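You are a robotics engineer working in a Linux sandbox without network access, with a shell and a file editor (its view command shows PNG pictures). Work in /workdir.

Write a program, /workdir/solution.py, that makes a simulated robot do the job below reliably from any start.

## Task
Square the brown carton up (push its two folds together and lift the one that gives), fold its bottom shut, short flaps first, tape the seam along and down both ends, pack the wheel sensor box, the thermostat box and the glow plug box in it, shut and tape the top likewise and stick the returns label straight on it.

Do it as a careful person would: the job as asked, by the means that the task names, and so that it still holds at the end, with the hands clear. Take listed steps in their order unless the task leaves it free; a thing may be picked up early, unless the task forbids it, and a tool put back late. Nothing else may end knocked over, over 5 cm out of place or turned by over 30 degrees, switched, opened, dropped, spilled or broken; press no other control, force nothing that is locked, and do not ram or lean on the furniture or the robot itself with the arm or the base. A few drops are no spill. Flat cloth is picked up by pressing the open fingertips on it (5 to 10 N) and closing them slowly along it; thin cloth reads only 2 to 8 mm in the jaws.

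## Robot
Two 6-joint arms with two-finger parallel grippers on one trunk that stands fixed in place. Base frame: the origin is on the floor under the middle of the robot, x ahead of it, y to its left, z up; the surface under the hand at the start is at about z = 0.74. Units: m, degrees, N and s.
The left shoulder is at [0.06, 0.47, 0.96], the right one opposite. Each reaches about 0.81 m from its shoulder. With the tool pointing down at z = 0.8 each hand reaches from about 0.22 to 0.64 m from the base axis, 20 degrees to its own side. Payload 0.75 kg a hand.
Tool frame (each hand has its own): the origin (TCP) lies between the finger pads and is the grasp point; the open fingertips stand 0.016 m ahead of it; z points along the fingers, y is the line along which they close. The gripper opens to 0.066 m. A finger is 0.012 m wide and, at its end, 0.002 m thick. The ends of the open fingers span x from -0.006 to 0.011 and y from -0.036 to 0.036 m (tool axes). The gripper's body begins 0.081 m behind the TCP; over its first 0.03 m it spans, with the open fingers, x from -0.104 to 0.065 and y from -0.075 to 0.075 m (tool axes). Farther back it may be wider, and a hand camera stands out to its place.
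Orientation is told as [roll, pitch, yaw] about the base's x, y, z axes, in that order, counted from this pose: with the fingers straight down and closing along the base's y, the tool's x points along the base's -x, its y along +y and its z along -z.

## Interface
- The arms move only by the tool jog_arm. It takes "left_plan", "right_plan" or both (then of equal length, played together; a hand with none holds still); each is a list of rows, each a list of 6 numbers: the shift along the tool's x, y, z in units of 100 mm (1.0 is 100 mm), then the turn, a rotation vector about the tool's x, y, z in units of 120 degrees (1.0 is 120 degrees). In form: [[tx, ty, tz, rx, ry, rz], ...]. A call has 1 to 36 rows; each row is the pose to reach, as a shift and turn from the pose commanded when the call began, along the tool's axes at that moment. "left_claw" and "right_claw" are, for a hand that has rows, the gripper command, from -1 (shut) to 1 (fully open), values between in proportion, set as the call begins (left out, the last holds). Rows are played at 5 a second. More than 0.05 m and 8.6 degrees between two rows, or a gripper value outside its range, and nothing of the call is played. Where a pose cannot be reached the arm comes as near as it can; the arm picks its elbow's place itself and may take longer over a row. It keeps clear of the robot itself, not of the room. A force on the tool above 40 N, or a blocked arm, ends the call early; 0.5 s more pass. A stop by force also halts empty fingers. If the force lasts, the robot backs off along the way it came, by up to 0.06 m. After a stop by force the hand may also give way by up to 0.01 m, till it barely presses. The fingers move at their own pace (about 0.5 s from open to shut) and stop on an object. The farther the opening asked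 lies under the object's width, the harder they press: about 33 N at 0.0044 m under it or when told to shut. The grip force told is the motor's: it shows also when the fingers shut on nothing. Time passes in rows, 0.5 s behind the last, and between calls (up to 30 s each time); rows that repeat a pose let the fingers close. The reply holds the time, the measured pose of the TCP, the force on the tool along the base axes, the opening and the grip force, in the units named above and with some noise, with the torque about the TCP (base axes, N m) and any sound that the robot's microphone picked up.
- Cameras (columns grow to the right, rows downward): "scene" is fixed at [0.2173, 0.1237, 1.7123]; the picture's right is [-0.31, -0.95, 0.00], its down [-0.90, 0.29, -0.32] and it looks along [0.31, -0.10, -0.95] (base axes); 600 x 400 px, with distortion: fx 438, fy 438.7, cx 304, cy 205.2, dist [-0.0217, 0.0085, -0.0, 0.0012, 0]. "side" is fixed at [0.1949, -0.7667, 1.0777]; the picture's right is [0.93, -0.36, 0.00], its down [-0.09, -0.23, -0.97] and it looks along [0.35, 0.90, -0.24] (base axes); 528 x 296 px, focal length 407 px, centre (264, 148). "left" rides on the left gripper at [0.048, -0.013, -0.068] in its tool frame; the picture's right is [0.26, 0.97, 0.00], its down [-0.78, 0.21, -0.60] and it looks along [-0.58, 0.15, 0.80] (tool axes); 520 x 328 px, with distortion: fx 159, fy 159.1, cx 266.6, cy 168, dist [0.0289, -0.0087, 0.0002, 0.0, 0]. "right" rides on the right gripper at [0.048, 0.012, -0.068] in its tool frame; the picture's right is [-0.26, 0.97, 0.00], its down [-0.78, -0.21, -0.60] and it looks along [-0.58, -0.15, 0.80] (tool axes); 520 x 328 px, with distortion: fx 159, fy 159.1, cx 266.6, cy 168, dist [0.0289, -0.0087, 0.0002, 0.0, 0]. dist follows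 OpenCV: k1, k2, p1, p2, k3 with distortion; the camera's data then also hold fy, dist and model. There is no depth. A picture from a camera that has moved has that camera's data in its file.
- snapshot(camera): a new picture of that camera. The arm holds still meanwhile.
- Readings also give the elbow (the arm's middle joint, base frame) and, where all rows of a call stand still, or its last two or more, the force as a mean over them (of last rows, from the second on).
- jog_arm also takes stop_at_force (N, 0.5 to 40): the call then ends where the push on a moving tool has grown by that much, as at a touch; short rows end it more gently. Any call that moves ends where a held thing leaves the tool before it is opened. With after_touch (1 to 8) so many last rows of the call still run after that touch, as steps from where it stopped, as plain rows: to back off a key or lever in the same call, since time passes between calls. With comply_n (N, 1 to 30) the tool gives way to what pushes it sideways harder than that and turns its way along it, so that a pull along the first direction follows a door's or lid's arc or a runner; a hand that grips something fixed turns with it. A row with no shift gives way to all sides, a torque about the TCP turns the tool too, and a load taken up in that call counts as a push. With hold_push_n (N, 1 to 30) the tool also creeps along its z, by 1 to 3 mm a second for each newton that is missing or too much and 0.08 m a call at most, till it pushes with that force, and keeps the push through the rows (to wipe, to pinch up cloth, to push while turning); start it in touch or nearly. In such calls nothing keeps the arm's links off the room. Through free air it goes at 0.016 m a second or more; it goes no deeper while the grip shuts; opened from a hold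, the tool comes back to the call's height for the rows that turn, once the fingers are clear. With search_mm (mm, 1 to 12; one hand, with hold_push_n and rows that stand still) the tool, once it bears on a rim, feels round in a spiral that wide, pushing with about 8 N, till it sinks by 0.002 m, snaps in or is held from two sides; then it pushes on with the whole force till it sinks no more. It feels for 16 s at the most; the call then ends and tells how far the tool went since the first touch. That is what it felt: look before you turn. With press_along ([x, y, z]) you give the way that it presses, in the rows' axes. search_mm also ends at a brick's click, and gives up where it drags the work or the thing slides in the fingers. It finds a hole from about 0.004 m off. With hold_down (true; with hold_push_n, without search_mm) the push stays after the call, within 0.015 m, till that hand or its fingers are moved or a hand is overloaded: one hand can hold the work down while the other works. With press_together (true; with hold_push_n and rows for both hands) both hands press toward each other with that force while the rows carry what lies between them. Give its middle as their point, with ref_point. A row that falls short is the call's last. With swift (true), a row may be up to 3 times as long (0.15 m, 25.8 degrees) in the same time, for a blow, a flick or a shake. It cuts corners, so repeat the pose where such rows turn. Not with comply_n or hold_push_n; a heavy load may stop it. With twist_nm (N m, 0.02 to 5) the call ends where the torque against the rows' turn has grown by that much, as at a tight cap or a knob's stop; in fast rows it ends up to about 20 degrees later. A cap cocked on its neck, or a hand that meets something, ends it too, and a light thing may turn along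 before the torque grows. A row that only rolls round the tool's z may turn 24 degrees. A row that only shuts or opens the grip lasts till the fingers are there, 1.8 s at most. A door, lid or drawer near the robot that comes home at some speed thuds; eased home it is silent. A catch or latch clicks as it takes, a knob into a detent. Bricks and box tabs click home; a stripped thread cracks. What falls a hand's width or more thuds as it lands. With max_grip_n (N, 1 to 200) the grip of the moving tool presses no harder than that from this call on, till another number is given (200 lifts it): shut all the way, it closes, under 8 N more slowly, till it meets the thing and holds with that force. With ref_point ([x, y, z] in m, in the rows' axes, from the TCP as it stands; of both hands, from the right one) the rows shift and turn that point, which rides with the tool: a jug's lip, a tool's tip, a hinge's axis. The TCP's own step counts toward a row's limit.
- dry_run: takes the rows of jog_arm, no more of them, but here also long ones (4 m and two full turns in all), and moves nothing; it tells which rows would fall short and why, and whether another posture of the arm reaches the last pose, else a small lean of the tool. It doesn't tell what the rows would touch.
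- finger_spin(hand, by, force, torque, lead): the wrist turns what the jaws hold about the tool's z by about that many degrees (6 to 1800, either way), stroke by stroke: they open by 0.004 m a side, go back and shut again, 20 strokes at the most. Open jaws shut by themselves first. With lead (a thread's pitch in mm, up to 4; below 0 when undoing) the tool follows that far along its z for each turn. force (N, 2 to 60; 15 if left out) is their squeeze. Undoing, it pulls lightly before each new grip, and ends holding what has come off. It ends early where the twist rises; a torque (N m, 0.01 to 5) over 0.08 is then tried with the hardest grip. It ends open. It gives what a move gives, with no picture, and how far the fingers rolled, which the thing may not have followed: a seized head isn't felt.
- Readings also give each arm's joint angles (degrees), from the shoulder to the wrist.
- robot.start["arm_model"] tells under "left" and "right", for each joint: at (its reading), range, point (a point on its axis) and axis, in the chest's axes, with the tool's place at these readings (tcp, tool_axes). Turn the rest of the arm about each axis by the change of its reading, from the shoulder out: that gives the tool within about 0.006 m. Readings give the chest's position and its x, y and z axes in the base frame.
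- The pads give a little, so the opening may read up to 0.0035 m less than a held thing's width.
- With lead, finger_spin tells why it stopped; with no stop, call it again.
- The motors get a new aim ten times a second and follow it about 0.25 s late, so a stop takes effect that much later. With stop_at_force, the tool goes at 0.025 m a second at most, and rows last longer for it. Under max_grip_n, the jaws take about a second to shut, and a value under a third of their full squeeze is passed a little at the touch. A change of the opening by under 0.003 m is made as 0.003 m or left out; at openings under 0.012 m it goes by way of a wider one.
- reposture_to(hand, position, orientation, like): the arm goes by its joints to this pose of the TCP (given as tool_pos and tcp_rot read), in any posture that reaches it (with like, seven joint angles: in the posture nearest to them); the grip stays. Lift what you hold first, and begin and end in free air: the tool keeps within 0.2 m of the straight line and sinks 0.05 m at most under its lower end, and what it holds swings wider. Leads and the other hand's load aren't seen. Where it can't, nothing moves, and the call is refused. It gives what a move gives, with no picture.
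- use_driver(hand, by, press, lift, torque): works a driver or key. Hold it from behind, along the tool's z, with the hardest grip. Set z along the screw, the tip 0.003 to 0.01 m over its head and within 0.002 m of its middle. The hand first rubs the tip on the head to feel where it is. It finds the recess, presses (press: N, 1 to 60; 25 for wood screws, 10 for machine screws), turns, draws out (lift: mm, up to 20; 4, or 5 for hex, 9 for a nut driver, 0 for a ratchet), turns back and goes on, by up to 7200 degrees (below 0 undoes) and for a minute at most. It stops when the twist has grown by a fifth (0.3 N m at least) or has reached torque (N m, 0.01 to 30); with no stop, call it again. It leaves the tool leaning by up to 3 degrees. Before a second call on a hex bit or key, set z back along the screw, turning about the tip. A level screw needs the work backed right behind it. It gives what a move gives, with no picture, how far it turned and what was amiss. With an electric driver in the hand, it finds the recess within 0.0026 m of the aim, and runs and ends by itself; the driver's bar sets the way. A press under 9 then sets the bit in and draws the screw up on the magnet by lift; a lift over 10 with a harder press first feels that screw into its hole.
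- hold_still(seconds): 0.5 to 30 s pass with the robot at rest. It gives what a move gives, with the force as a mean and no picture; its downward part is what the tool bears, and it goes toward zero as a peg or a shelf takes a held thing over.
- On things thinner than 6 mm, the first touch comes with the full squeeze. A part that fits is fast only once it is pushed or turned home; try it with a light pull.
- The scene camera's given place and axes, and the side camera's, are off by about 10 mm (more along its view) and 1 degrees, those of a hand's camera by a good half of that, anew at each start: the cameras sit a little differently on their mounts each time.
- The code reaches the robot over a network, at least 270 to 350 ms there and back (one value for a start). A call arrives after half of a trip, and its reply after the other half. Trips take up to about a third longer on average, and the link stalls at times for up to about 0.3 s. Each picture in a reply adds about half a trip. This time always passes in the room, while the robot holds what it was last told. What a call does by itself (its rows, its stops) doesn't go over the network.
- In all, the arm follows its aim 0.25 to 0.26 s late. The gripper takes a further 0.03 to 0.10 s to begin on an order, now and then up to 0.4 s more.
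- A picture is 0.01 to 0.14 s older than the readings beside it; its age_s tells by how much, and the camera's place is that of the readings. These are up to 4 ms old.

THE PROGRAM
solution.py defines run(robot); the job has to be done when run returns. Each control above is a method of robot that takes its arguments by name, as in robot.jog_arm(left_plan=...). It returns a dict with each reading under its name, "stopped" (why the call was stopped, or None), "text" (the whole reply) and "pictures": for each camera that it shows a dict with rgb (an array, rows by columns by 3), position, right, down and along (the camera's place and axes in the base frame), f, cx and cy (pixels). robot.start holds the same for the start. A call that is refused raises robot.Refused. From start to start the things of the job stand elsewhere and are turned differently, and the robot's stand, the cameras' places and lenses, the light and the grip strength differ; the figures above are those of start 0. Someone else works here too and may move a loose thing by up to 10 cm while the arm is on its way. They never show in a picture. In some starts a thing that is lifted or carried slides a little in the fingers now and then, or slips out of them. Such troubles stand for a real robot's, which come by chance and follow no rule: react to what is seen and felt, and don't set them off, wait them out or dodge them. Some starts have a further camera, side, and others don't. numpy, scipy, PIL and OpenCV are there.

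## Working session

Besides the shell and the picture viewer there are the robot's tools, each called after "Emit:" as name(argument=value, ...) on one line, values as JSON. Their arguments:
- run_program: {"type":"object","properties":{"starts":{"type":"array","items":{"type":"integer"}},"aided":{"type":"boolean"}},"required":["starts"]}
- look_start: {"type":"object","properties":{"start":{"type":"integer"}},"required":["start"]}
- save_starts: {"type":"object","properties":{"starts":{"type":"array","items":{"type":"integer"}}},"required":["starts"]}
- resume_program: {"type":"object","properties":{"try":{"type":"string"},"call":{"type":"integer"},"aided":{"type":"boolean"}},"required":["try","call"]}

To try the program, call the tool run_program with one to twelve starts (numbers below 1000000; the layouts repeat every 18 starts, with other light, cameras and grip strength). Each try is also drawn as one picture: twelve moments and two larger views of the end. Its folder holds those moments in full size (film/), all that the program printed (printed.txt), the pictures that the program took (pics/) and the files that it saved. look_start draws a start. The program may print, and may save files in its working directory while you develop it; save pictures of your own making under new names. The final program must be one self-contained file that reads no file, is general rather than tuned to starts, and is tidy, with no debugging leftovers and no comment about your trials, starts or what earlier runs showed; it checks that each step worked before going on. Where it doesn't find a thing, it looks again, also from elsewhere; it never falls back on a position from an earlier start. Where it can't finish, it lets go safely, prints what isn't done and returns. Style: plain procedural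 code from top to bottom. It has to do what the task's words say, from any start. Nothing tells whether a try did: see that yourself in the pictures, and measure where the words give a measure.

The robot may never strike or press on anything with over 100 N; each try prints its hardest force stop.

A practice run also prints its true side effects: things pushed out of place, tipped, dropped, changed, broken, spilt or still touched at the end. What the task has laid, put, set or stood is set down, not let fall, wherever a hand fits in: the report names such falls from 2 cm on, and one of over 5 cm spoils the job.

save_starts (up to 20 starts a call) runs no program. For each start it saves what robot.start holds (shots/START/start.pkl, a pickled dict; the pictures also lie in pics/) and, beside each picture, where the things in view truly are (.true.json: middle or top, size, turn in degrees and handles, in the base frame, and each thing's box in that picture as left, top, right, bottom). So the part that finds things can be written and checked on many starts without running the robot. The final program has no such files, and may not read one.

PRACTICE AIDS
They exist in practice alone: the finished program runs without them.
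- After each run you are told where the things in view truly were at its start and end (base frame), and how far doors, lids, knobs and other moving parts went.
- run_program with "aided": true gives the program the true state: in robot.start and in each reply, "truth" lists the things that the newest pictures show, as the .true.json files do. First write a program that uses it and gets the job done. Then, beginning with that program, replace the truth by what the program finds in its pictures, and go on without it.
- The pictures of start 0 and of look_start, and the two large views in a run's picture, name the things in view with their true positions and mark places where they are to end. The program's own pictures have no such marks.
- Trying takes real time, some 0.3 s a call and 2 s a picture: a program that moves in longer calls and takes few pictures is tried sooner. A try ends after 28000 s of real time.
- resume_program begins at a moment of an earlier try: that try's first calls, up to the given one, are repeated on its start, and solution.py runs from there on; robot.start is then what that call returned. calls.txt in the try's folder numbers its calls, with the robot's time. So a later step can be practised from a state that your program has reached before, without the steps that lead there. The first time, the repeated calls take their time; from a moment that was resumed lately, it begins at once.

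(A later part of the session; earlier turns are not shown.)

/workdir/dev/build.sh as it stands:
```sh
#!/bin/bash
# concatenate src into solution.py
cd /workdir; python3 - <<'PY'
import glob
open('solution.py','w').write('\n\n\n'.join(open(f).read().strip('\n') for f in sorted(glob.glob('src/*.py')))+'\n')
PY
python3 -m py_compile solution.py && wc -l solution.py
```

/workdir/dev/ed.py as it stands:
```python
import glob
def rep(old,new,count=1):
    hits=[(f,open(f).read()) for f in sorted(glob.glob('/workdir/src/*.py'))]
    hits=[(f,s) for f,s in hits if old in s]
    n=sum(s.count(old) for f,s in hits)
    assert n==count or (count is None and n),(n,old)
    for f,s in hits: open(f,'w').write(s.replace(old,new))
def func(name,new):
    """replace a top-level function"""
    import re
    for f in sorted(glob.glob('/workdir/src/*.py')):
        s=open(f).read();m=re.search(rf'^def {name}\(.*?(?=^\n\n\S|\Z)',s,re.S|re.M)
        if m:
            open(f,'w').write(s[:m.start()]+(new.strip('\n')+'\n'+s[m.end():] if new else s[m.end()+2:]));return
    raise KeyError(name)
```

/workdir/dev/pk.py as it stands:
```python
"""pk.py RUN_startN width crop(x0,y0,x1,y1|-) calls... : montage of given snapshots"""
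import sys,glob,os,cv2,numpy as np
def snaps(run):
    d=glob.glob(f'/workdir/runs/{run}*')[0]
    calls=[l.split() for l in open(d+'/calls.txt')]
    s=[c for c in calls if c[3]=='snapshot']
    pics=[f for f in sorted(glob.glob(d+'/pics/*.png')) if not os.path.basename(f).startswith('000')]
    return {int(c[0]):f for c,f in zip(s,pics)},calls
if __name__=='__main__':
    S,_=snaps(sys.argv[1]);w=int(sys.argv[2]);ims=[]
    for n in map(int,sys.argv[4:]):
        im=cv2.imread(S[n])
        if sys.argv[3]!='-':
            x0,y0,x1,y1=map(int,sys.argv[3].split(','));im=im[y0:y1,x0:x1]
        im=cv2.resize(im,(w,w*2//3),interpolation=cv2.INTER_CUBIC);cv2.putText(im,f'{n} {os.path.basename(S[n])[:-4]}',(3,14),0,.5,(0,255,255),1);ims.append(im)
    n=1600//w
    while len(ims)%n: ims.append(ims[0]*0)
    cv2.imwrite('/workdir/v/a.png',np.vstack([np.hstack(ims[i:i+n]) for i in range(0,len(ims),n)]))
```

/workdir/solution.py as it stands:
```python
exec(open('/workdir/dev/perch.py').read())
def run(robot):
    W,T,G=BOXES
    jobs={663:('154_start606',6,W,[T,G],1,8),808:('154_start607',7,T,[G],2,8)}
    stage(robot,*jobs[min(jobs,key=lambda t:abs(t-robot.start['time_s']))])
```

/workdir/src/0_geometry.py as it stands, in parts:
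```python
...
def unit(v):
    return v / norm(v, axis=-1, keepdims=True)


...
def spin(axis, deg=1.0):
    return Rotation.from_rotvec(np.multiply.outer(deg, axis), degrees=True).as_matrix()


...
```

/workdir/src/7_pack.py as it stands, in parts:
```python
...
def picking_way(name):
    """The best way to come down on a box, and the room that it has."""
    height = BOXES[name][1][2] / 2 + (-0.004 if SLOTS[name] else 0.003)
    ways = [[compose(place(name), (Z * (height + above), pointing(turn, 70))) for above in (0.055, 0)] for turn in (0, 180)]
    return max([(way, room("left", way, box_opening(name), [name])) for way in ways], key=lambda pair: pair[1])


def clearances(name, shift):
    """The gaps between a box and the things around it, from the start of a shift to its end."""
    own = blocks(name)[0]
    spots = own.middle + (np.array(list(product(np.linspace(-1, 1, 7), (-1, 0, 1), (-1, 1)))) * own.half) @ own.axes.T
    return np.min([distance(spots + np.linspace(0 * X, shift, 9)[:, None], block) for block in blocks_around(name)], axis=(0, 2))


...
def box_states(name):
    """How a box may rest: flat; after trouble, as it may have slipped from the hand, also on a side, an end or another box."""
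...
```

```bash
cd /workdir && python3 - <<'E'
import sys
sys.path.insert(0,'/workdir/dev')
from ed import rep,func
func('freeing_stroke','''
def freeing_stroke(name):
    """The shortest clear drag to where the hand has reach and room to take a box; else one that shoves its neighbours along."""
    def frees(shift):
        clear = clearances(name, shift)
        state[:] = flat + np.r_[shift, 0, 0, 0]
        good = clear.min() > min(clear[0] - 0.001, 0.005) and state[0] > min(now[0], 0.37) and picking_way(name)[1] > 0.008
        state[:] = now
        return good

    state, now, flat = things[name].state, things[name].state.copy(), box_states(name)[0]
    shifts = [spin(Z, now[YAW] + turn) @ X * far for far, turn in product((0.03, 0.06, 0.09, 0.13, 0.18), range(0, 360, 30))]
    shift = next(filter(frees, shifts), unit(vec(*HANDY - now[:2], 0)) * 0.06)
    return now[:3] + Z * BOXES[name][1][2] / 2 - unit(shift) * 0.006, shift, 0
''')
rep('''SLOTS = dict(zip(BOXES, (-1, 1, 0)))
''','''SLOTS = dict(zip(BOXES, (-1, 1, 0)))
# Where on the bench (x, y) the left hand takes a box most easily.
HANDY = vec(0.47, 0.36)
''')
E
```

```text
(no output)
```

Emit:
resume_program(try="154_start607", call=322, aided=true)

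```text
start 607: the program ran to its end; ended at 1646 s after 235 calls; force stops 0; side effects: returns stat is still touched; picture: runs/160_start607/film.png
truly, at the start (base frame, m): brown carton middle [0.48, 0.065, 0.742], turned -90.0 degrees; wheel sensor box middle [0.371, 0.366, 0.758], turned -170.0 degrees; brown carton inside top [0.435, 0.065, 0.828], turned -90.0 degrees; thermostat box middle [0.494, 0.252, 0.76], turned -161.0 degrees; glow plug box middle [0.635, 0.346, 0.754], turned -85.0 degrees; returns label middle [0.405, -0.33, 0.815], turned -90.0 degrees; brown carton back bottom flap middle [0.386, -0.105, 0.752], turned to 0.0 degrees (shut 90.0, open 0.0); brown carton right bottom flap middle [0.39, -0.14, 0.745], turned to -0.0 degrees (shut 90.0, open 0.0); brown carton front bottom flap middle [0.386, 0.065, 0.742], turned to 0.0 degrees (shut 90.0, open 0.0); brown carton back wall middle [0.48, -0.105, 0.752], turned to 178.0 degrees (shut 90.0, open 0.0); brown carton left bottom flap middle [0.39, 0.1, 0.749], turned to 0.0 degrees (shut 90.0, open 0.0); brown carton left wall middle [0.48, 0.1, 0.749], turned to 2.0 degrees (shut 90.0, open 0.0); brown carton left top flap middle [0.57, 0.1, 0.749], turned to 0.0 degrees (shut 90.0, open 0.0); brown carton back top flap middle [0.574, -0.105, 0.752], turned to 0.0 degrees (shut 90.0, open 0.0); brown carton front top flap middle [0.574, 0.065, 0.742], turned to 0.0 degrees (shut 90.0, open 0.0); label feeder middle [0.431, -0.33, 0.777], turned -90.0 degrees
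truly, at the end (base frame, m): brown carton middle [0.496, 0.002, 0.792], turned -52.0 degrees; wheel sensor box middle [0.395, -0.071, 0.765], turned 125.0 degrees; brown carton inside top [0.428, -0.051, 0.748], turned -52.0 degrees; thermostat box middle [0.529, 0.281, 0.834], turned -117.0 degrees; glow plug box middle [0.56, 0.385, 0.754], turned -132.0 degrees; returns label middle [0.405, -0.33, 0.815], turned -90.0 degrees; brown carton front top flap middle [0.496, 0.002, 0.886], turned to 1.0 degrees (shut 90.0, open 0.0); brown carton left top flap middle [0.355, 0.043, 0.882], turned to 0.0 degrees (shut 90.0, open 0.0); brown carton left wall middle [0.355, 0.043, 0.792], turned to 87.8 degrees (shut 90.0, open 0.0); brown carton left bottom flap middle [0.383, 0.01, 0.746], turned to 89.9 degrees (shut 90.0, open 0.0); label feeder middle [0.431, -0.33, 0.777], turned -90.0 degrees; brown carton front bottom flap middle [0.462, -0.024, 0.742], turned to 90.2 degrees (shut 90.0, open 0.0); brown carton back top flap middle [0.363, -0.109, 0.886], turned to 0.4 degrees (shut 90.0, open 0.0); brown carton back bottom flap middle [0.397, -0.082, 0.742], turned to 90.2 degrees (shut 90.0, open 0.0); brown carton right bottom flap middle [0.477, -0.116, 0.746], turned to 89.9 degrees (shut 90.0, open 0.0); brown carton back wall middle [0.363, -0.109, 0.792], turned to 92.2 degrees (shut 90.0, open 0.0)
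truly, parts that move: brown carton back bottom flap turns from 90 (shut) to 0 (open) degrees: 0 at the start, 0 to 90.2 on the way, 90.2 at the end; brown carton right bottom flap turns from 90 (shut) to 0 (open) degrees: -0 at the start, -0 to 89.9 on the way, 89.9 at the end; brown carton front bottom flap turns from 90 (shut) to 0 (open) degrees: 0 at the start, 0 to 90.2 on the way, 90.2 at the end; brown carton back wall turns from 90 (shut) to 0 (open) degrees: 178 at the start, 92.2 to 178 on the way, 92.2 at the end; brown carton left bottom flap turns from 90 (shut) to 0 (open) degrees: 0 at the start, 0 to 89.9 on the way, 89.9 at the end; brown carton left wall turns from 90 (shut) to 0 (open) degrees: 2 at the start, 2 to 87.8 on the way, 87.8 at the end; brown carton left top flap turns from 90 (shut) to 0 (open) degrees: 0 at the start, 0 to 0 on the way, 0 at the end; brown carton back top flap turns from 90 (shut) to 0 (open) degrees: 0 at the start, 0 to 0.4 on the way, 0.4 at the end
[333] The box is dropped 0 glow plug box (-58,8,0)
[344] The box is taken 1
[347] The box is dropped 1 glow plug box (56,21,-0)
[384] The box is taken 1
[387] The box is dropped 2 glow plug box (-56,-23,0)
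[398] The box is taken 1
[401] The box is dropped 3 glow plug box (50,11,-0)
[427] The box is taken 1
[430] The box is dropped 4 glow plug box (13,28,-0)
[463] The box is taken 1
[466] The box is dropped 5 glow plug box (16,26,-0)
[493] The box is taken 1
[498] The box is dropped 6 glow plug box (56,26,-0)
[524] The box is taken 1
[527] The box is dropped 7 glow plug box (13,21,-0)
[557] The box is taken 1
```

```bash
cd /workdir && dev/build.sh && cp solution.py dev/solution_161.py && sed -n 76,150p src/5_carton.py; awk '{printf "%s:%s:%s ", $1,$2,substr($4,1,3)}' runs/155_start525/calls.txt | tr ' ' '\n' | sed -n 45,85p | tr '\n' ' '; echo; awk '{printf "%s:%s:%s ", $1,$2,substr($4,1,3)}' runs/155_start531/calls.txt | tr ' ' '\n' | sed -n 45,90p | tr '\n' ' '; grep -h "squaring" runs/1[1-9]*/printed.txt | cut -c1-120 | sed 's/^\[[0-9]*\] //' | sort | uniq -c
```

```text
2011 solution.py


def slide_flat():
    """Drag the flat carton to where there is room to square it."""
    state = things["carton"].state
    goals = [np.r_[x, y, state[2:YAW], yaw, state[SHEAR:]]
             for x, yaw, y in product((0.48, 0.47, 0.49, 0.46, 0.5), (0, -5, 3, -10, 6, 9), np.arange(-0.03, 0.06, 0.02))]
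    goal = max(goals, key=lambda goal: min(room_to_square(goal), 0.003))

    def plan():
        spots = {hand: [middle + axes @ vec(-0.02, 0.11 * SIDE[hand], 0.003) for middle, axes in map(level_frame, (state, goal))]
                 for hand in SIDE}
        return {hand: dragging_way(hand, *spots[hand], pointing(-30 * SIDE[hand], 70)) for hand in SIDE}

    for _ in range(4):
        near = (abs(state - goal)[[0, 1, YAW]] < (0.012, 0.025, 4)).all()
        if state[SHEAR] > 10 or near and room_to_square(state) > -0.003:
            return
        move(approach("carton", plan, 0.02, BOXES), step=0.008, free=True)
        state[:] = goal
        look("carton")
    raise Trouble("there is no room to square the carton")


def pin_lower_layer(state):
    """Feel for the bench, then set the left fingertips on the strip of the lowest flap that sticks out."""
    def height():
        position, axes = actual("left")
        return (position + axes @ vec(0, 0.002, 0.016))[2] - BENCH

    move({"left": pin_pose(state, -0.015, 0.01, 47)}, step=0.01, free=True)
    move({"left": pin_pose(state, -0.015, -0.007, 47)}, step=0.005)
    bench = height()
    move({"left": pin_pose(state, -0.015, bench + 0.009)}, free=True)
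    move({"left": pin_pose(state, -0.01, bench + 0.0065)}, free=True)
    inward, sink = 0.015 * (state[SHEAR] > 20), 0.046 * norm((meant("left")[0] - shoulder("left"))[:2])**2 - 0.003
    move({"left": [pin_pose(state, inward + x, bench + z) for x, z in ((0.004, 0.0065), (0.01, 0), (0.007, -sink))]}, step=0.003)


def square_up():
    """Push the right fold in against the pinned lower layer, lift it, and hold it past upright till it stays square."""
    state = things["carton"].state
    seek("carton", [sheared(state, angle) for angle in ((2,) if state[SHEAR] < 10 else (2, 45, 65, 85))])
    slide_flat()
    if state[SHEAR] > 70 and room_to_square(state) < -0.003:
        carry(0.49, 0.05, 90, 0)
    ways = approach("carton", lambda: squaring_ways(state), 0, BOXES)
    start, farthest = state.copy(), 134.5 if state[SHEAR] < 75 else 138
    pin_lower_layer(start)
    try:
        move({"right": ways["right"][:2]}, step=0.01, free=True)
        state[:] = sheared(start, 90)
        move({"right": lifting_way(start, start[SHEAR], farthest)}, step=0.015)
        call("hold_still", seconds=20)
        move({"right": lifting_way(start, farthest, 70)}, free=True)
    finally:
        back = -level_frame(start)[1][:, 0]
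        move({"left": [meant("left", back * x + Z * z) for x, z in ((0.005, 0.014), (0.022, 0.02), (0.035, 0.07))]},
             step=0.008, free=True)
    call("hold_still", seconds=3)
    look("carton", SIDE, [sheared(start, angle) for angle in (2, 70, 90)])
    if not 86 - job.failures < state[SHEAR] < 98:
        raise Trouble("the carton did not stay square")


def carton_way(x, y, pitch, yaw):
    """Poses that lift the carton just off the bench, turn it and set it down at a place."""
    start = things["carton"].state
    way, changing = [pose_of(start)], [0, 1, PITCH, YAW]
    for share in np.linspace(0, 1, 10):
        state = start.copy()
        state[changing] += ((x, y, pitch, yaw) - start[changing]) * np.clip(share * vec(1.2, 1.5, 1, 1.5) - [0.2, 0, 0, 0], 0, 1)
        way.append(shifted(pose_of(on_bench("carton", state)), Z * 0.014))
    return way + [shifted(way[-1], -Z * 0.015)]

45:107.5:sna 46:115.8:jog 47:117.0:jog 48:117.3:sna 49:120.0:jog 50:120.3:sna 51:124.8:jog 52:131.1:sna 53:136.1:jog 54:140.2:jog 55:142.1:jog 56:146.3:jog 57:146.7:sna 58:147.2:sna 59:147.7:sna 60:152.3:jog 61:155.3:hol 62:157.5:jog 63:159.8:jog 64:160.1:sna 65:164.6:jog 66:165.7:jog 67:166.2:sna 68:166.8:sna 69:167.3:sna 70:176.9:jog 71:178.4:jog 72:178.8:sna 73:181.9:jog 74:184.5:jog 75:185.9:rep 76:188.4:jog 77:190.0:jog 78:192.7:jog 79:193.0:sna 80:193.5:sna 81:194.0:sna 82:197.1:jog 83:198.9:jog 84:200.1:jog 85:201.2:jog 
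45:108.1:sna 46:116.9:jog 47:118.6:jog 48:118.9:sna 49:121.4:jog 50:121.8:sna 51:126.4:jog 52:132.3:sna 53:137.2:jog 54:141.5:jog 55:143.5:jog 56:147.6:jog 57:148.0:sna 58:148.6:sna 59:149.3:sna 60:157.1:jog 61:157.6:sna 62:161.4:jog 63:169.1:jog 64:170.8:jog 65:173.4:jog 66:173.8:sna 67:174.4:sna 68:175.1:sna 69:178.5:jog 70:180.3:jog 71:181.5:jog 72:182.6:jog 73:185.7:jog 74:188.2:jog 75:196.2:jog 76:217.1:hol 77:221.5:jog 78:225.3:jog 79:229.3:hol 80:229.7:sna 81:230.4:sna 82:230.9:sna 83:238.8:hol 84:239.3:sna 85:244.0:jog 86:246.5:jog 87:246.9:sna 88:247.5:sna 89:248.1:sna 90:251.5:jog       1 Trouble while squaring the carton: stopped in row 11 (left hand): the force on the tool passed its limit at 40 N (the re
      4 Trouble while squaring the carton: the carton did not stay square.
```

```bash
cd /workdir && python3 dev/pk.py 155_start525 400 - 52 57 58 59 64 67 72 79 && cp v/a.png v/b.png && python3 dev/pk.py 155_start531 400 - 52 57 61 66 67 80 81 87 && python3 -c "
import cv2,numpy as np
cv2.imwrite('v/a.png',np.vstack([cv2.imread('v/b.png'),cv2.imread('v/a.png')]))"
```

```text
(no output)
```

View /workdir/v/a.png

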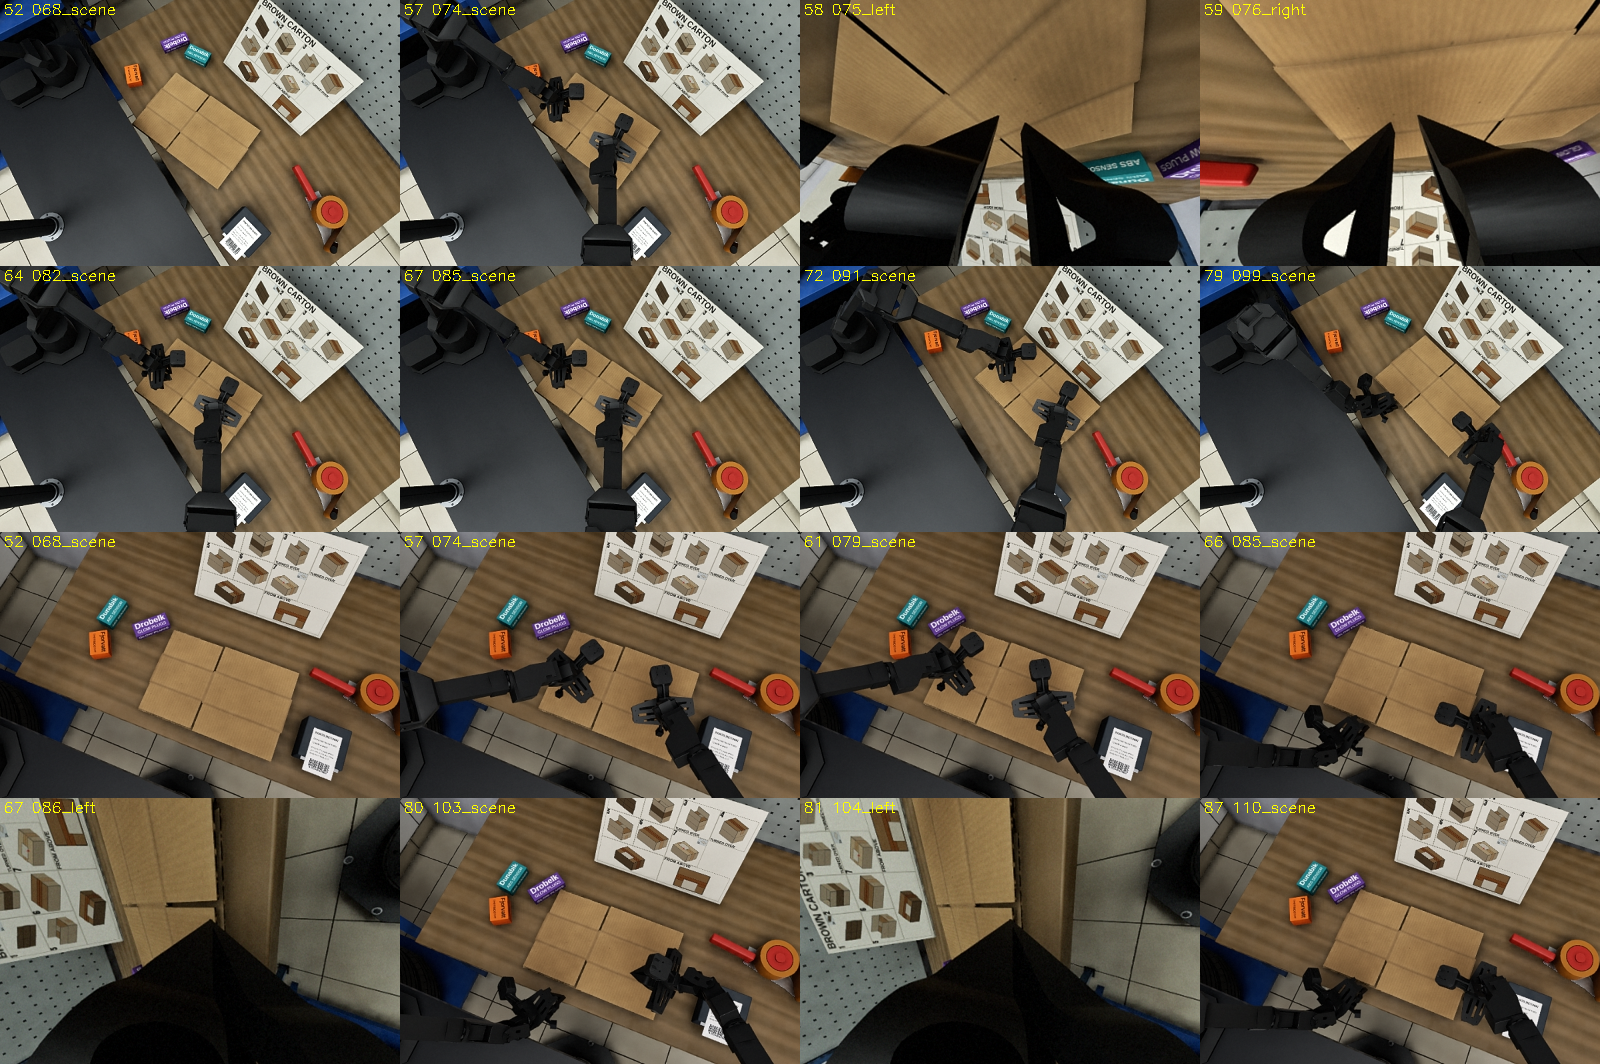

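Emit:
run_program(starts=[531,535,536,537,538,539,540,541,542,543,544,545])

```text
start 531: the program ran to its end; ended at 1564 s after 566 calls; force stops 0; side effects: none; picture: runs/161_start531/film.png
truly, at the start (base frame, m): brown carton middle [0.48, 0.065, 0.742], turned -90.0 degrees; wheel sensor box middle [0.595, 0.383, 0.758], turned -8.0 degrees; brown carton inside top [0.435, 0.065, 0.828], turned -90.0 degrees; thermostat box middle [0.481, 0.369, 0.76], turned -150.0 degrees; glow plug box middle [0.596, 0.251, 0.754], turned -46.0 degrees; returns label middle [0.405, -0.33, 0.815], turned -90.0 degrees; brown carton back bottom flap middle [0.386, -0.105, 0.752], turned to 0.0 degrees (shut 90.0, open 0.0); brown carton right bottom flap middle [0.39, -0.14, 0.745], turned to -0.0 degrees (shut 90.0, open 0.0); brown carton front bottom flap middle [0.386, 0.065, 0.742], turned to 0.0 degrees (shut 90.0, open 0.0); brown carton back wall middle [0.48, -0.105, 0.752], turned to 178.0 degrees (shut 90.0, open 0.0); brown carton left bottom flap middle [0.39, 0.1, 0.749], turned to 0.0 degrees (shut 90.0, open 0.0); brown carton left wall middle [0.48, 0.1, 0.749], turned to 2.0 degrees (shut 90.0, open 0.0); label feeder middle [0.431, -0.33, 0.777], turned -90.0 degrees; brown carton left top flap middle [0.57, 0.1, 0.749], turned to 0.0 degrees (shut 90.0, open 0.0); brown carton back top flap middle [0.574, -0.105, 0.752], turned to 0.0 degrees (shut 90.0, open 0.0); brown carton front top flap middle [0.574, 0.065, 0.742], turned to 0.0 degrees (shut 90.0, open 0.0)
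truly, at the end (base frame, m): brown carton middle [0.497, 0.005, 0.792], turned -53.0 degrees; wheel sensor box middle [0.387, -0.087, 0.765], turned -52.0 degrees; brown carton inside top [0.428, -0.048, 0.748], turned -53.0 degrees; thermostat box middle [0.471, -0.017, 0.765], turned 129.0 degrees; glow plug box middle [0.429, -0.052, 0.761], turned -53.0 degrees; returns label middle [0.395, -0.078, 0.845], turned -144.0 degrees; label feeder middle [0.431, -0.33, 0.777], turned -90.0 degrees; brown carton back wall middle [0.362, -0.105, 0.792], turned to 92.2 degrees (shut 90.0, open 0.0); red tape gun middle [0.612, -0.449, 0.769], turned -99.0 degrees
truly, parts that move: brown carton back bottom flap turns from 90 (shut) to 0 (open) degrees: 0 at the start, 0 to 90.3 on the way, 90 at the end; brown carton right bottom flap turns from 90 (shut) to 0 (open) degrees: -0 at the start, -0.3 to 147.2 on the way, 89.7 at the end; brown carton front bottom flap turns from 90 (shut) to 0 (open) degrees: 0 at the start, 0 to 90.3 on the way, 90 at the end; brown carton back wall turns from 90 (shut) to 0 (open) degrees: 178 at the start, 45 to 178 on the way, 92.2 at the end; brown carton left bottom flap turns from 90 (shut) to 0 (open) degrees: 0 at the start, -0.7 to 153.1 on the way, 89.7 at the end; brown carton left wall turns from 90 (shut) to 0 (open) degrees: 2 at the start, 2 to 135 on the way, 87.8 at the end; brown carton left top flap turns from 90 (shut) to 0 (open) degrees: 0 at the start, -0.9 to 151.9 on the way, 92.5 at the end; brown carton back top flap turns from 90 (shut) to 0 (open) degrees: 0 at the start, -2.8 to 90.3 on the way, 90.1 at the end
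Trouble while shutting and taping the top: the tape does not lie all along the seam and down both ends.
The carton is packed, taped and labelled.

start 535: the program ran to its end; ended at 1394 s after 523 calls; force stops 0; side effects: none; picture: runs/161_start535/film.png
truly, at the start (base frame, m): brown carton middle [0.48, 0.065, 0.742], turned -90.0 degrees; wheel sensor box middle [0.371, 0.366, 0.758], turned -170.0 degrees; brown carton inside top [0.435, 0.065, 0.828], turned -90.0 degrees; thermostat box middle [0.494, 0.252, 0.76], turned -161.0 degrees; glow plug box middle [0.635, 0.346, 0.754], turned -85.0 degrees; returns label middle [0.405, -0.33, 0.815], turned -90.0 degrees; brown carton left wall middle [0.48, 0.1, 0.749], turned to 2.0 degrees (shut 90.0, open 0.0); brown carton left bottom flap middle [0.39, 0.1, 0.749], turned to 0.0 degrees (shut 90.0, open 0.0); brown carton back bottom flap middle [0.386, -0.105, 0.752], turned to 0.0 degrees (shut 90.0, open 0.0); brown carton left top flap middle [0.57, 0.1, 0.749], turned to 0.0 degrees (shut 90.0, open 0.0); brown carton front bottom flap middle [0.386, 0.065, 0.742], turned to 0.0 degrees (shut 90.0, open 0.0); brown carton front top flap middle [0.574, 0.065, 0.742], turned to 0.0 degrees (shut 90.0, open 0.0); brown carton back wall middle [0.48, -0.105, 0.752], turned to 178.0 degrees (shut 90.0, open 0.0); brown carton back top flap middle [0.574, -0.105, 0.752], turned to 0.0 degrees (shut 90.0, open 0.0); brown carton right top flap middle [0.57, -0.14, 0.745], turned to -0.0 degrees (shut 90.0, open 0.0); label feeder middle [0.431, -0.33, 0.777], turned -90.0 degrees
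truly, at the end (base frame, m): brown carton middle [0.508, 0.002, 0.792], turned -52.0 degrees; wheel sensor box middle [0.402, -0.09, 0.765], turned 129.0 degrees; brown carton inside top [0.44, -0.052, 0.748], turned -52.0 degrees; thermostat box middle [0.485, -0.024, 0.765], turned 127.0 degrees; glow plug box middle [0.442, -0.057, 0.761], turned -52.0 degrees; returns label middle [0.411, -0.083, 0.845], turned -142.0 degrees; label feeder middle [0.431, -0.33, 0.777], turned -90.0 degrees; brown carton back wall middle [0.376, -0.111, 0.792], turned to 92.2 degrees (shut 90.0, open 0.0)
truly, parts that move: brown carton left wall turns from 90 (shut) to 0 (open) degrees: 2 at the start, 2 to 133.2 on the way, 87.8 at the end; brown carton left bottom flap turns from 90 (shut) to 0 (open) degrees: 0 at the start, -0.7 to 152.5 on the way, 89.7 at the end; brown carton back bottom flap turns from 90 (shut) to 0 (open) degrees: 0 at the start, 0 to 90.3 on the way, 90 at the end; brown carton left top flap turns from 90 (shut) to 0 (open) degrees: 0 at the start, -1.1 to 151.3 on the way, 91.9 at the end; brown carton front bottom flap turns from 90 (shut) to 0 (open) degrees: 0 at the start, -0.4 to 90.3 on the way, 90 at the end; brown carton front top flap turns from 90 (shut) to 0 (open) degrees: 0 at the start, 0 to 90.2 on the way, 90.1 at the end; brown carton back wall turns from 90 (shut) to 0 (open) degrees: 178 at the start, 46.8 to 178 on the way, 92.2 at the end; brown carton back top flap turns from 90 (shut) to 0 (open) degrees: 0 at the start, -3.6 to 90.3 on the way, 90.3 at the end
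Trouble while packing the glow plug box: stopped in row 6 (left hand): the held thing left the tool; the commanded pose is now the measured one.
The carton is packed, taped and labelled.

start 536: the program ran to its end; ended at 1367 s after 520 calls; force stops 0; side effects: none; picture: runs/161_start536/film.png
truly, at the start (base frame, m): wheel sensor box middle [0.401, 0.359, 0.758], turned -11.0 degrees; brown carton inside top [0.427, 0.053, 0.828], turned -95.0 degrees; thermostat box middle [0.42, 0.247, 0.76], turned 171.0 degrees; glow plug box middle [0.532, 0.361, 0.754], turned -124.0 degrees; returns label middle [0.415, -0.321, 0.815], turned -92.0 degrees; brown carton back bottom flap middle [0.362, -0.112, 0.752], turned to 0.0 degrees (shut 90.0, open 0.0); brown carton right bottom flap middle [0.362, -0.147, 0.745], turned to -0.0 degrees (shut 90.0, open 0.0); brown carton back wall middle [0.455, -0.12, 0.752], turned to 178.0 degrees (shut 90.0, open 0.0); brown carton front bottom flap middle [0.378, 0.058, 0.742], turned to 0.0 degrees (shut 90.0, open 0.0); brown carton left bottom flap middle [0.385, 0.092, 0.749], turned to 0.0 degrees (shut 90.0, open 0.0); brown carton left wall middle [0.475, 0.084, 0.749], turned to 2.0 degrees (shut 90.0, open 0.0); brown carton back top flap middle [0.549, -0.129, 0.752], turned to 0.0 degrees (shut 90.0, open 0.0); label feeder middle [0.441, -0.322, 0.777], turned -92.0 degrees; brown carton front top flap middle [0.565, 0.04, 0.742], turned to 0.0 degrees (shut 90.0, open 0.0); brown carton left top flap middle [0.564, 0.075, 0.749], turned to 0.0 degrees (shut 90.0, open 0.0)
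truly, at the end (base frame, m): brown carton middle [0.503, 0.001, 0.792], turned -51.0 degrees; wheel sensor box middle [0.395, -0.087, 0.765], turned -52.0 degrees; brown carton inside top [0.435, -0.053, 0.748], turned -51.0 degrees; thermostat box middle [0.478, -0.026, 0.765], turned 128.0 degrees; glow plug box middle [0.435, -0.056, 0.761], turned 129.0 degrees; returns label middle [0.404, -0.08, 0.845], turned -141.0 degrees; label feeder middle [0.441, -0.322, 0.777], turned -92.0 degrees; brown carton back wall middle [0.371, -0.112, 0.792], turned to 92.2 degrees (shut 90.0, open 0.0); brown carton back top flap middle [0.405, -0.085, 0.843], turned to 90.2 degrees (shut 90.0, open 0.0)
truly, parts that move: brown carton back bottom flap turns from 90 (shut) to 0 (open) degrees: 0 at the start, 0 to 90.3 on the way, 90 at the end; brown carton right bottom flap turns from 90 (shut) to 0 (open) degrees: -0 at the start, -0.4 to 146.9 on the way, 89.7 at the end; brown carton back wall turns from 90 (shut) to 0 (open) degrees: 178 at the start, 45 to 178 on the way, 92.2 at the end; brown carton front bottom flap turns from 90 (shut) to 0 (open) degrees: 0 at the start, -1.6 to 90.3 on the way, 90 at the end; brown carton left bottom flap turns from 90 (shut) to 0 (open) degrees: 0 at the start, -0.4 to 152.7 on the way, 89.7 at the end; brown carton left wall turns from 90 (shut) to 0 (open) degrees: 2 at the start, 2 to 135 on the way, 87.8 at the end; brown carton back top flap turns from 90 (shut) to 0 (open) degrees: 0 at the start, -2.5 to 90.3 on the way, 90.2 at the end; brown carton front top flap turns from 90 (shut) to 0 (open) degrees: 0 at the start, -0.4 to 90.3 on the way, 90.2 at the end
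The carton is packed, taped and labelled.

start 537: the program ran to its end; ended at 1620 s after 592 calls; force stops 0; side effects: none; picture: runs/161_start537/film.png
truly, at the start (base frame, m): wheel sensor box middle [0.404, 0.362, 0.758], turned 173.0 degrees; brown carton inside top [0.435, 0.065, 0.828], turned -90.0 degrees; thermostat box middle [0.462, 0.237, 0.76], turned 87.0 degrees; glow plug box middle [0.627, 0.277, 0.754], turned -83.0 degrees; returns label middle [0.405, -0.33, 0.815], turned -90.0 degrees; brown carton left bottom flap middle [0.39, 0.1, 0.749], turned to 0.0 degrees (shut 90.0, open 0.0); brown carton back bottom flap middle [0.386, -0.105, 0.752], turned to 0.0 degrees (shut 90.0, open 0.0); brown carton front bottom flap middle [0.386, 0.065, 0.742], turned to 0.0 degrees (shut 90.0, open 0.0); brown carton left wall middle [0.48, 0.1, 0.749], turned to 2.0 degrees (shut 90.0, open 0.0); brown carton back wall middle [0.48, -0.105, 0.752], turned to 178.0 degrees (shut 90.0, open 0.0); brown carton left top flap middle [0.57, 0.1, 0.749], turned to 0.0 degrees (shut 90.0, open 0.0); brown carton back top flap middle [0.574, -0.105, 0.752], turned to 0.0 degrees (shut 90.0, open 0.0); brown carton front top flap middle [0.574, 0.065, 0.742], turned to 0.0 degrees (shut 90.0, open 0.0); brown carton right top flap middle [0.57, -0.14, 0.745], turned to -0.0 degrees (shut 90.0, open 0.0); label feeder middle [0.431, -0.33, 0.777], turned -90.0 degrees
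truly, at the end (base frame, m): brown carton middle [0.493, -0.002, 0.792], turned -52.0 degrees; wheel sensor box middle [0.385, -0.093, 0.765], turned 128.0 degrees; brown carton inside top [0.425, -0.056, 0.748], turned -52.0 degrees; thermostat box middle [0.469, -0.026, 0.765], turned 128.0 degrees; glow plug box middle [0.426, -0.06, 0.761], turned -51.0 degrees; returns label middle [0.405, -0.33, 0.815], turned -90.0 degrees; label feeder middle [0.431, -0.33, 0.777], turned -90.0 degrees; brown carton back wall middle [0.36, -0.114, 0.792], turned to 92.2 degrees (shut 90.0, open 0.0); brown carton back top flap middle [0.394, -0.088, 0.843], turned to 90.2 degrees (shut 90.0, open 0.0)
truly, parts that move: brown carton left bottom flap turns from 90 (shut) to 0 (open) degrees: 0 at the start, -2.5 to 153 on the way, 89.7 at the end; brown carton back bottom flap turns from 90 (shut) to 0 (open) degrees: 0 at the start, -0.9 to 90.3 on the way, 90 at the end; brown carton front bottom flap turns from 90 (shut) to 0 (open) degrees: 0 at the start, -0.8 to 90.3 on the way, 90 at the end; brown carton left wall turns from 90 (shut) to 0 (open) degrees: 2 at the start, 2 to 135 on the way, 87.8 at the end; brown carton back wall turns from 90 (shut) to 0 (open) degrees: 178 at the start, 45 to 178 on the way, 92.2 at the end; brown carton left top flap turns from 90 (shut) to 0 (open) degrees: 0 at the start, -1 to 148.1 on the way, 90.1 at the end; brown carton back top flap turns from 90 (shut) to 0 (open) degrees: 0 at the start, -3.2 to 90.3 on the way, 90.2 at the end; brown carton front top flap turns from 90 (shut) to 0 (open) degrees: 0 at the start, -1.1 to 90.3 on the way, 90.2 at the end
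Trouble while squaring the carton: the carton did not stay square.
Trouble while sticking the label on: the label is not seen where it should be.
Trouble while sticking the label on: the label is not seen where it should be.
Trouble while sticking the label on: the label is not seen where it should be.
Trouble while sticking the label on: the label is not seen where it should be.
Trouble while sticking the label on: the label is not seen where it should be.
Trouble while sticking the label on: the label is not seen where it should be.
Trouble while sticking the label on: the label is not seen where it should be.
Not done: sticking the label on, taking the hands clear

start 538: the program ran to its end; ended at 1364 s after 506 calls; force stops 0; side effects: none; picture: runs/161_start538/film.png
truly, at the start (base frame, m): wheel sensor box middle [0.377, 0.229, 0.758], turned 0.0 degrees; brown carton inside top [0.435, 0.065, 0.828], turned -90.0 degrees; thermostat box middle [0.437, 0.324, 0.76], turned -152.0 degrees; glow plug box middle [0.59, 0.281, 0.754], turned -174.0 degrees; returns label middle [0.405, -0.33, 0.815], turned -90.0 degrees; brown carton back bottom flap middle [0.386, -0.105, 0.752], turned to 0.0 degrees (shut 90.0, open 0.0); brown carton back wall middle [0.48, -0.105, 0.752], turned to 178.0 degrees (shut 90.0, open 0.0); brown carton front bottom flap middle [0.386, 0.065, 0.742], turned to 0.0 degrees (shut 90.0, open 0.0); brown carton left bottom flap middle [0.39, 0.1, 0.749], turned to 0.0 degrees (shut 90.0, open 0.0); brown carton back top flap middle [0.574, -0.105, 0.752], turned to 0.0 degrees (shut 90.0, open 0.0); label feeder middle [0.431, -0.33, 0.777], turned -90.0 degrees; brown carton left wall middle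 [0.48, 0.1, 0.749], turned to 2.0 degrees (shut 90.0, open 0.0); brown carton right top flap middle [0.57, -0.14, 0.745], turned to -0.0 degrees (shut 90.0, open 0.0); brown carton front top flap middle [0.574, 0.065, 0.742], turned to 0.0 degrees (shut 90.0, open 0.0); brown carton left top flap middle [0.57, 0.1, 0.749], turned to 0.0 degrees (shut 90.0, open 0.0)
truly, at the end (base frame, m): brown carton middle [0.499, 0.002, 0.792], turned -50.0 degrees; wheel sensor box middle [0.392, -0.093, 0.765], turned -50.0 degrees; brown carton inside top [0.433, -0.055, 0.748], turned -50.0 degrees; thermostat box middle [0.471, -0.018, 0.765], turned 131.0 degrees; glow plug box middle [0.431, -0.056, 0.761], turned 130.0 degrees; returns label middle [0.402, -0.088, 0.845], turned -140.0 degrees; label feeder middle [0.431, -0.33, 0.777], turned -90.0 degrees; brown carton back wall middle [0.37, -0.116, 0.792], turned to 92.1 degrees (shut 90.0, open 0.0); brown carton back top flap middle [0.403, -0.088, 0.843], turned to 90.2 degrees (shut 90.0, open 0.0)
truly, parts that move: brown carton back bottom flap turns from 90 (shut) to 0 (open) degrees: 0 at the start, -0.9 to 90.3 on the way, 90 at the end; brown carton back wall turns from 90 (shut) to 0 (open) degrees: 178 at the start, 45 to 178 on the way, 92.1 at the end; brown carton front bottom flap turns from 90 (shut) to 0 (open) degrees: 0 at the start, -1.9 to 90.3 on the way, 90 at the end; brown carton left bottom flap turns from 90 (shut) to 0 (open) degrees: 0 at the start, -0.7 to 153.2 on the way, 89.7 at the end; brown carton back top flap turns from 90 (shut) to 0 (open) degrees: 0 at the start, -3.3 to 90.3 on the way, 90.2 at the end; brown carton left wall turns from 90 (shut) to 0 (open) degrees: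 2 at the start, 2 to 135 on the way, 87.9 at the end; brown carton right top flap turns from 90 (shut) to 0 (open) degrees: -0 at the start, -1.9 to 146.3 on the way, 89.9 at the end; brown carton front top flap turns from 90 (shut) to 0 (open) degrees: 0 at the start, 0 to 90.3 on the way, 90.2 at the end
The carton is packed, taped and labelled.

start 539: the program ran to its end; ended at 1247 s after 473 calls; force stops 0; side effects: none; picture: runs/161_start539/film.png
truly, at the start (base frame, m): wheel sensor box middle [0.37, 0.302, 0.758], turned 10.0 degrees; brown carton inside top [0.435, 0.065, 0.828], turned -90.0 degrees; thermostat box middle [0.47, 0.275, 0.76], turned -96.0 degrees; glow plug box middle [0.594, 0.353, 0.754], turned 111.0 degrees; returns label middle [0.405, -0.33, 0.815], turned -90.0 degrees; brown carton left bottom flap middle [0.39, 0.1, 0.749], turned to 0.0 degrees (shut 90.0, open 0.0); brown carton front bottom flap middle [0.386, 0.065, 0.742], turned to 0.0 degrees (shut 90.0, open 0.0); brown carton left wall middle [0.48, 0.1, 0.749], turned to 2.0 degrees (shut 90.0, open 0.0); brown carton back bottom flap middle [0.386, -0.105, 0.752], turned to 0.0 degrees (shut 90.0, open 0.0); brown carton right bottom flap middle [0.39, -0.14, 0.745], turned to -0.0 degrees (shut 90.0, open 0.0); brown carton left top flap middle [0.57, 0.1, 0.749], turned to 0.0 degrees (shut 90.0, open 0.0); brown carton back wall middle [0.48, -0.105, 0.752], turned to 178.0 degrees (shut 90.0, open 0.0); brown carton front top flap middle [0.574, 0.065, 0.742], turned to 0.0 degrees (shut 90.0, open 0.0); brown carton back top flap middle [0.574, -0.105, 0.752], turned to 0.0 degrees (shut 90.0, open 0.0); label feeder middle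 [0.431, -0.33, 0.777], turned -90.0 degrees
truly, at the end (base frame, m): brown carton middle [0.505, 0.001, 0.792], turned -51.0 degrees; wheel sensor box middle [0.396, -0.089, 0.765], turned -49.0 degrees; brown carton inside top [0.437, -0.053, 0.748], turned -51.0 degrees; thermostat box middle [0.48, -0.023, 0.765], turned -51.0 degrees; glow plug box middle [0.438, -0.057, 0.761], turned 129.0 degrees; returns label middle [0.406, -0.084, 0.845], turned -142.0 degrees; label feeder middle [0.431, -0.33, 0.777], turned -90.0 degrees; brown carton back wall middle [0.373, -0.112, 0.792], turned to 92.2 degrees (shut 90.0, open 0.0); brown carton back top flap middle [0.407, -0.085, 0.843], turned to 90.2 degrees (shut 90.0, open 0.0); red tape gun middle [0.622, -0.413, 0.769], turned -100.0 degrees
truly, parts that move: brown carton left bottom flap turns from 90 (shut) to 0 (open) degrees: 0 at the start, -0.8 to 145.7 on the way, 89.7 at the end; brown carton front bottom flap turns from 90 (shut) to 0 (open) degrees: 0 at the start, 0 to 90.3 on the way, 90 at the end; brown carton left wall turns from 90 (shut) to 0 (open) degrees: 2 at the start, 2 to 134.6 on the way, 87.8 at the end; brown carton back bottom flap turns from 90 (shut) to 0 (open) degrees: 0 at the start, 0 to 90.3 on the way, 90 at the end; brown carton right bottom flap turns from 90 (shut) to 0 (open) degrees: -0 at the start, -0 to 147 on the way, 89.7 at the end; brown carton left top flap turns from 90 (shut) to 0 (open) degrees: 0 at the start, -0.6 to 153.1 on the way, 93.2 at the end; brown carton back wall turns from 90 (shut) to 0 (open) degrees: 178 at the start, 45.4 to 178 on the way, 92.2 at the end; brown carton front top flap turns from 90 (shut) to 0 (open) degrees: 0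 at the start, -0.7 to 90.1 on the way, 90 at the end
The carton is packed, taped and labelled.

start 540: the program ran to its end; ended at 1262 s after 472 calls; force stops 0; side effects: none; picture: runs/161_start540/film.png
truly, at the start (base frame, m): brown carton middle [0.48, 0.065, 0.742], turned -90.0 degrees; wheel sensor box middle [0.374, 0.247, 0.758], turned -177.0 degrees; brown carton inside top [0.435, 0.065, 0.828], turned -90.0 degrees; thermostat box middle [0.511, 0.342, 0.76], turned -53.0 degrees; glow plug box middle [0.623, 0.282, 0.754], turned 59.0 degrees; returns label middle [0.405, -0.33, 0.815], turned -90.0 degrees; brown carton back bottom flap middle [0.386, -0.105, 0.752], turned to 0.0 degrees (shut 90.0, open 0.0); brown carton front bottom flap middle [0.386, 0.065, 0.742], turned to 0.0 degrees (shut 90.0, open 0.0); brown carton back wall middle [0.48, -0.105, 0.752], turned to 178.0 degrees (shut 90.0, open 0.0); brown carton left bottom flap middle [0.39, 0.1, 0.749], turned to 0.0 degrees (shut 90.0, open 0.0); brown carton left wall middle [0.48, 0.1, 0.749], turned to 2.0 degrees (shut 90.0, open 0.0); brown carton back top flap middle [0.574, -0.105, 0.752], turned to 0.0 degrees (shut 90.0, open 0.0); brown carton right top flap middle [0.57, -0.14, 0.745], turned to -0.0 degrees (shut 90.0, open 0.0); brown carton front top flap middle [0.574, 0.065, 0.742], turned to 0.0 degrees (shut 90.0, open 0.0); brown carton left top flap middle [0.57, 0.1, 0.749], turned to 0.0 degrees (shut 90.0, open 0.0); label feeder middle [0.431, -0.33, 0.777], turned -90.0 degrees
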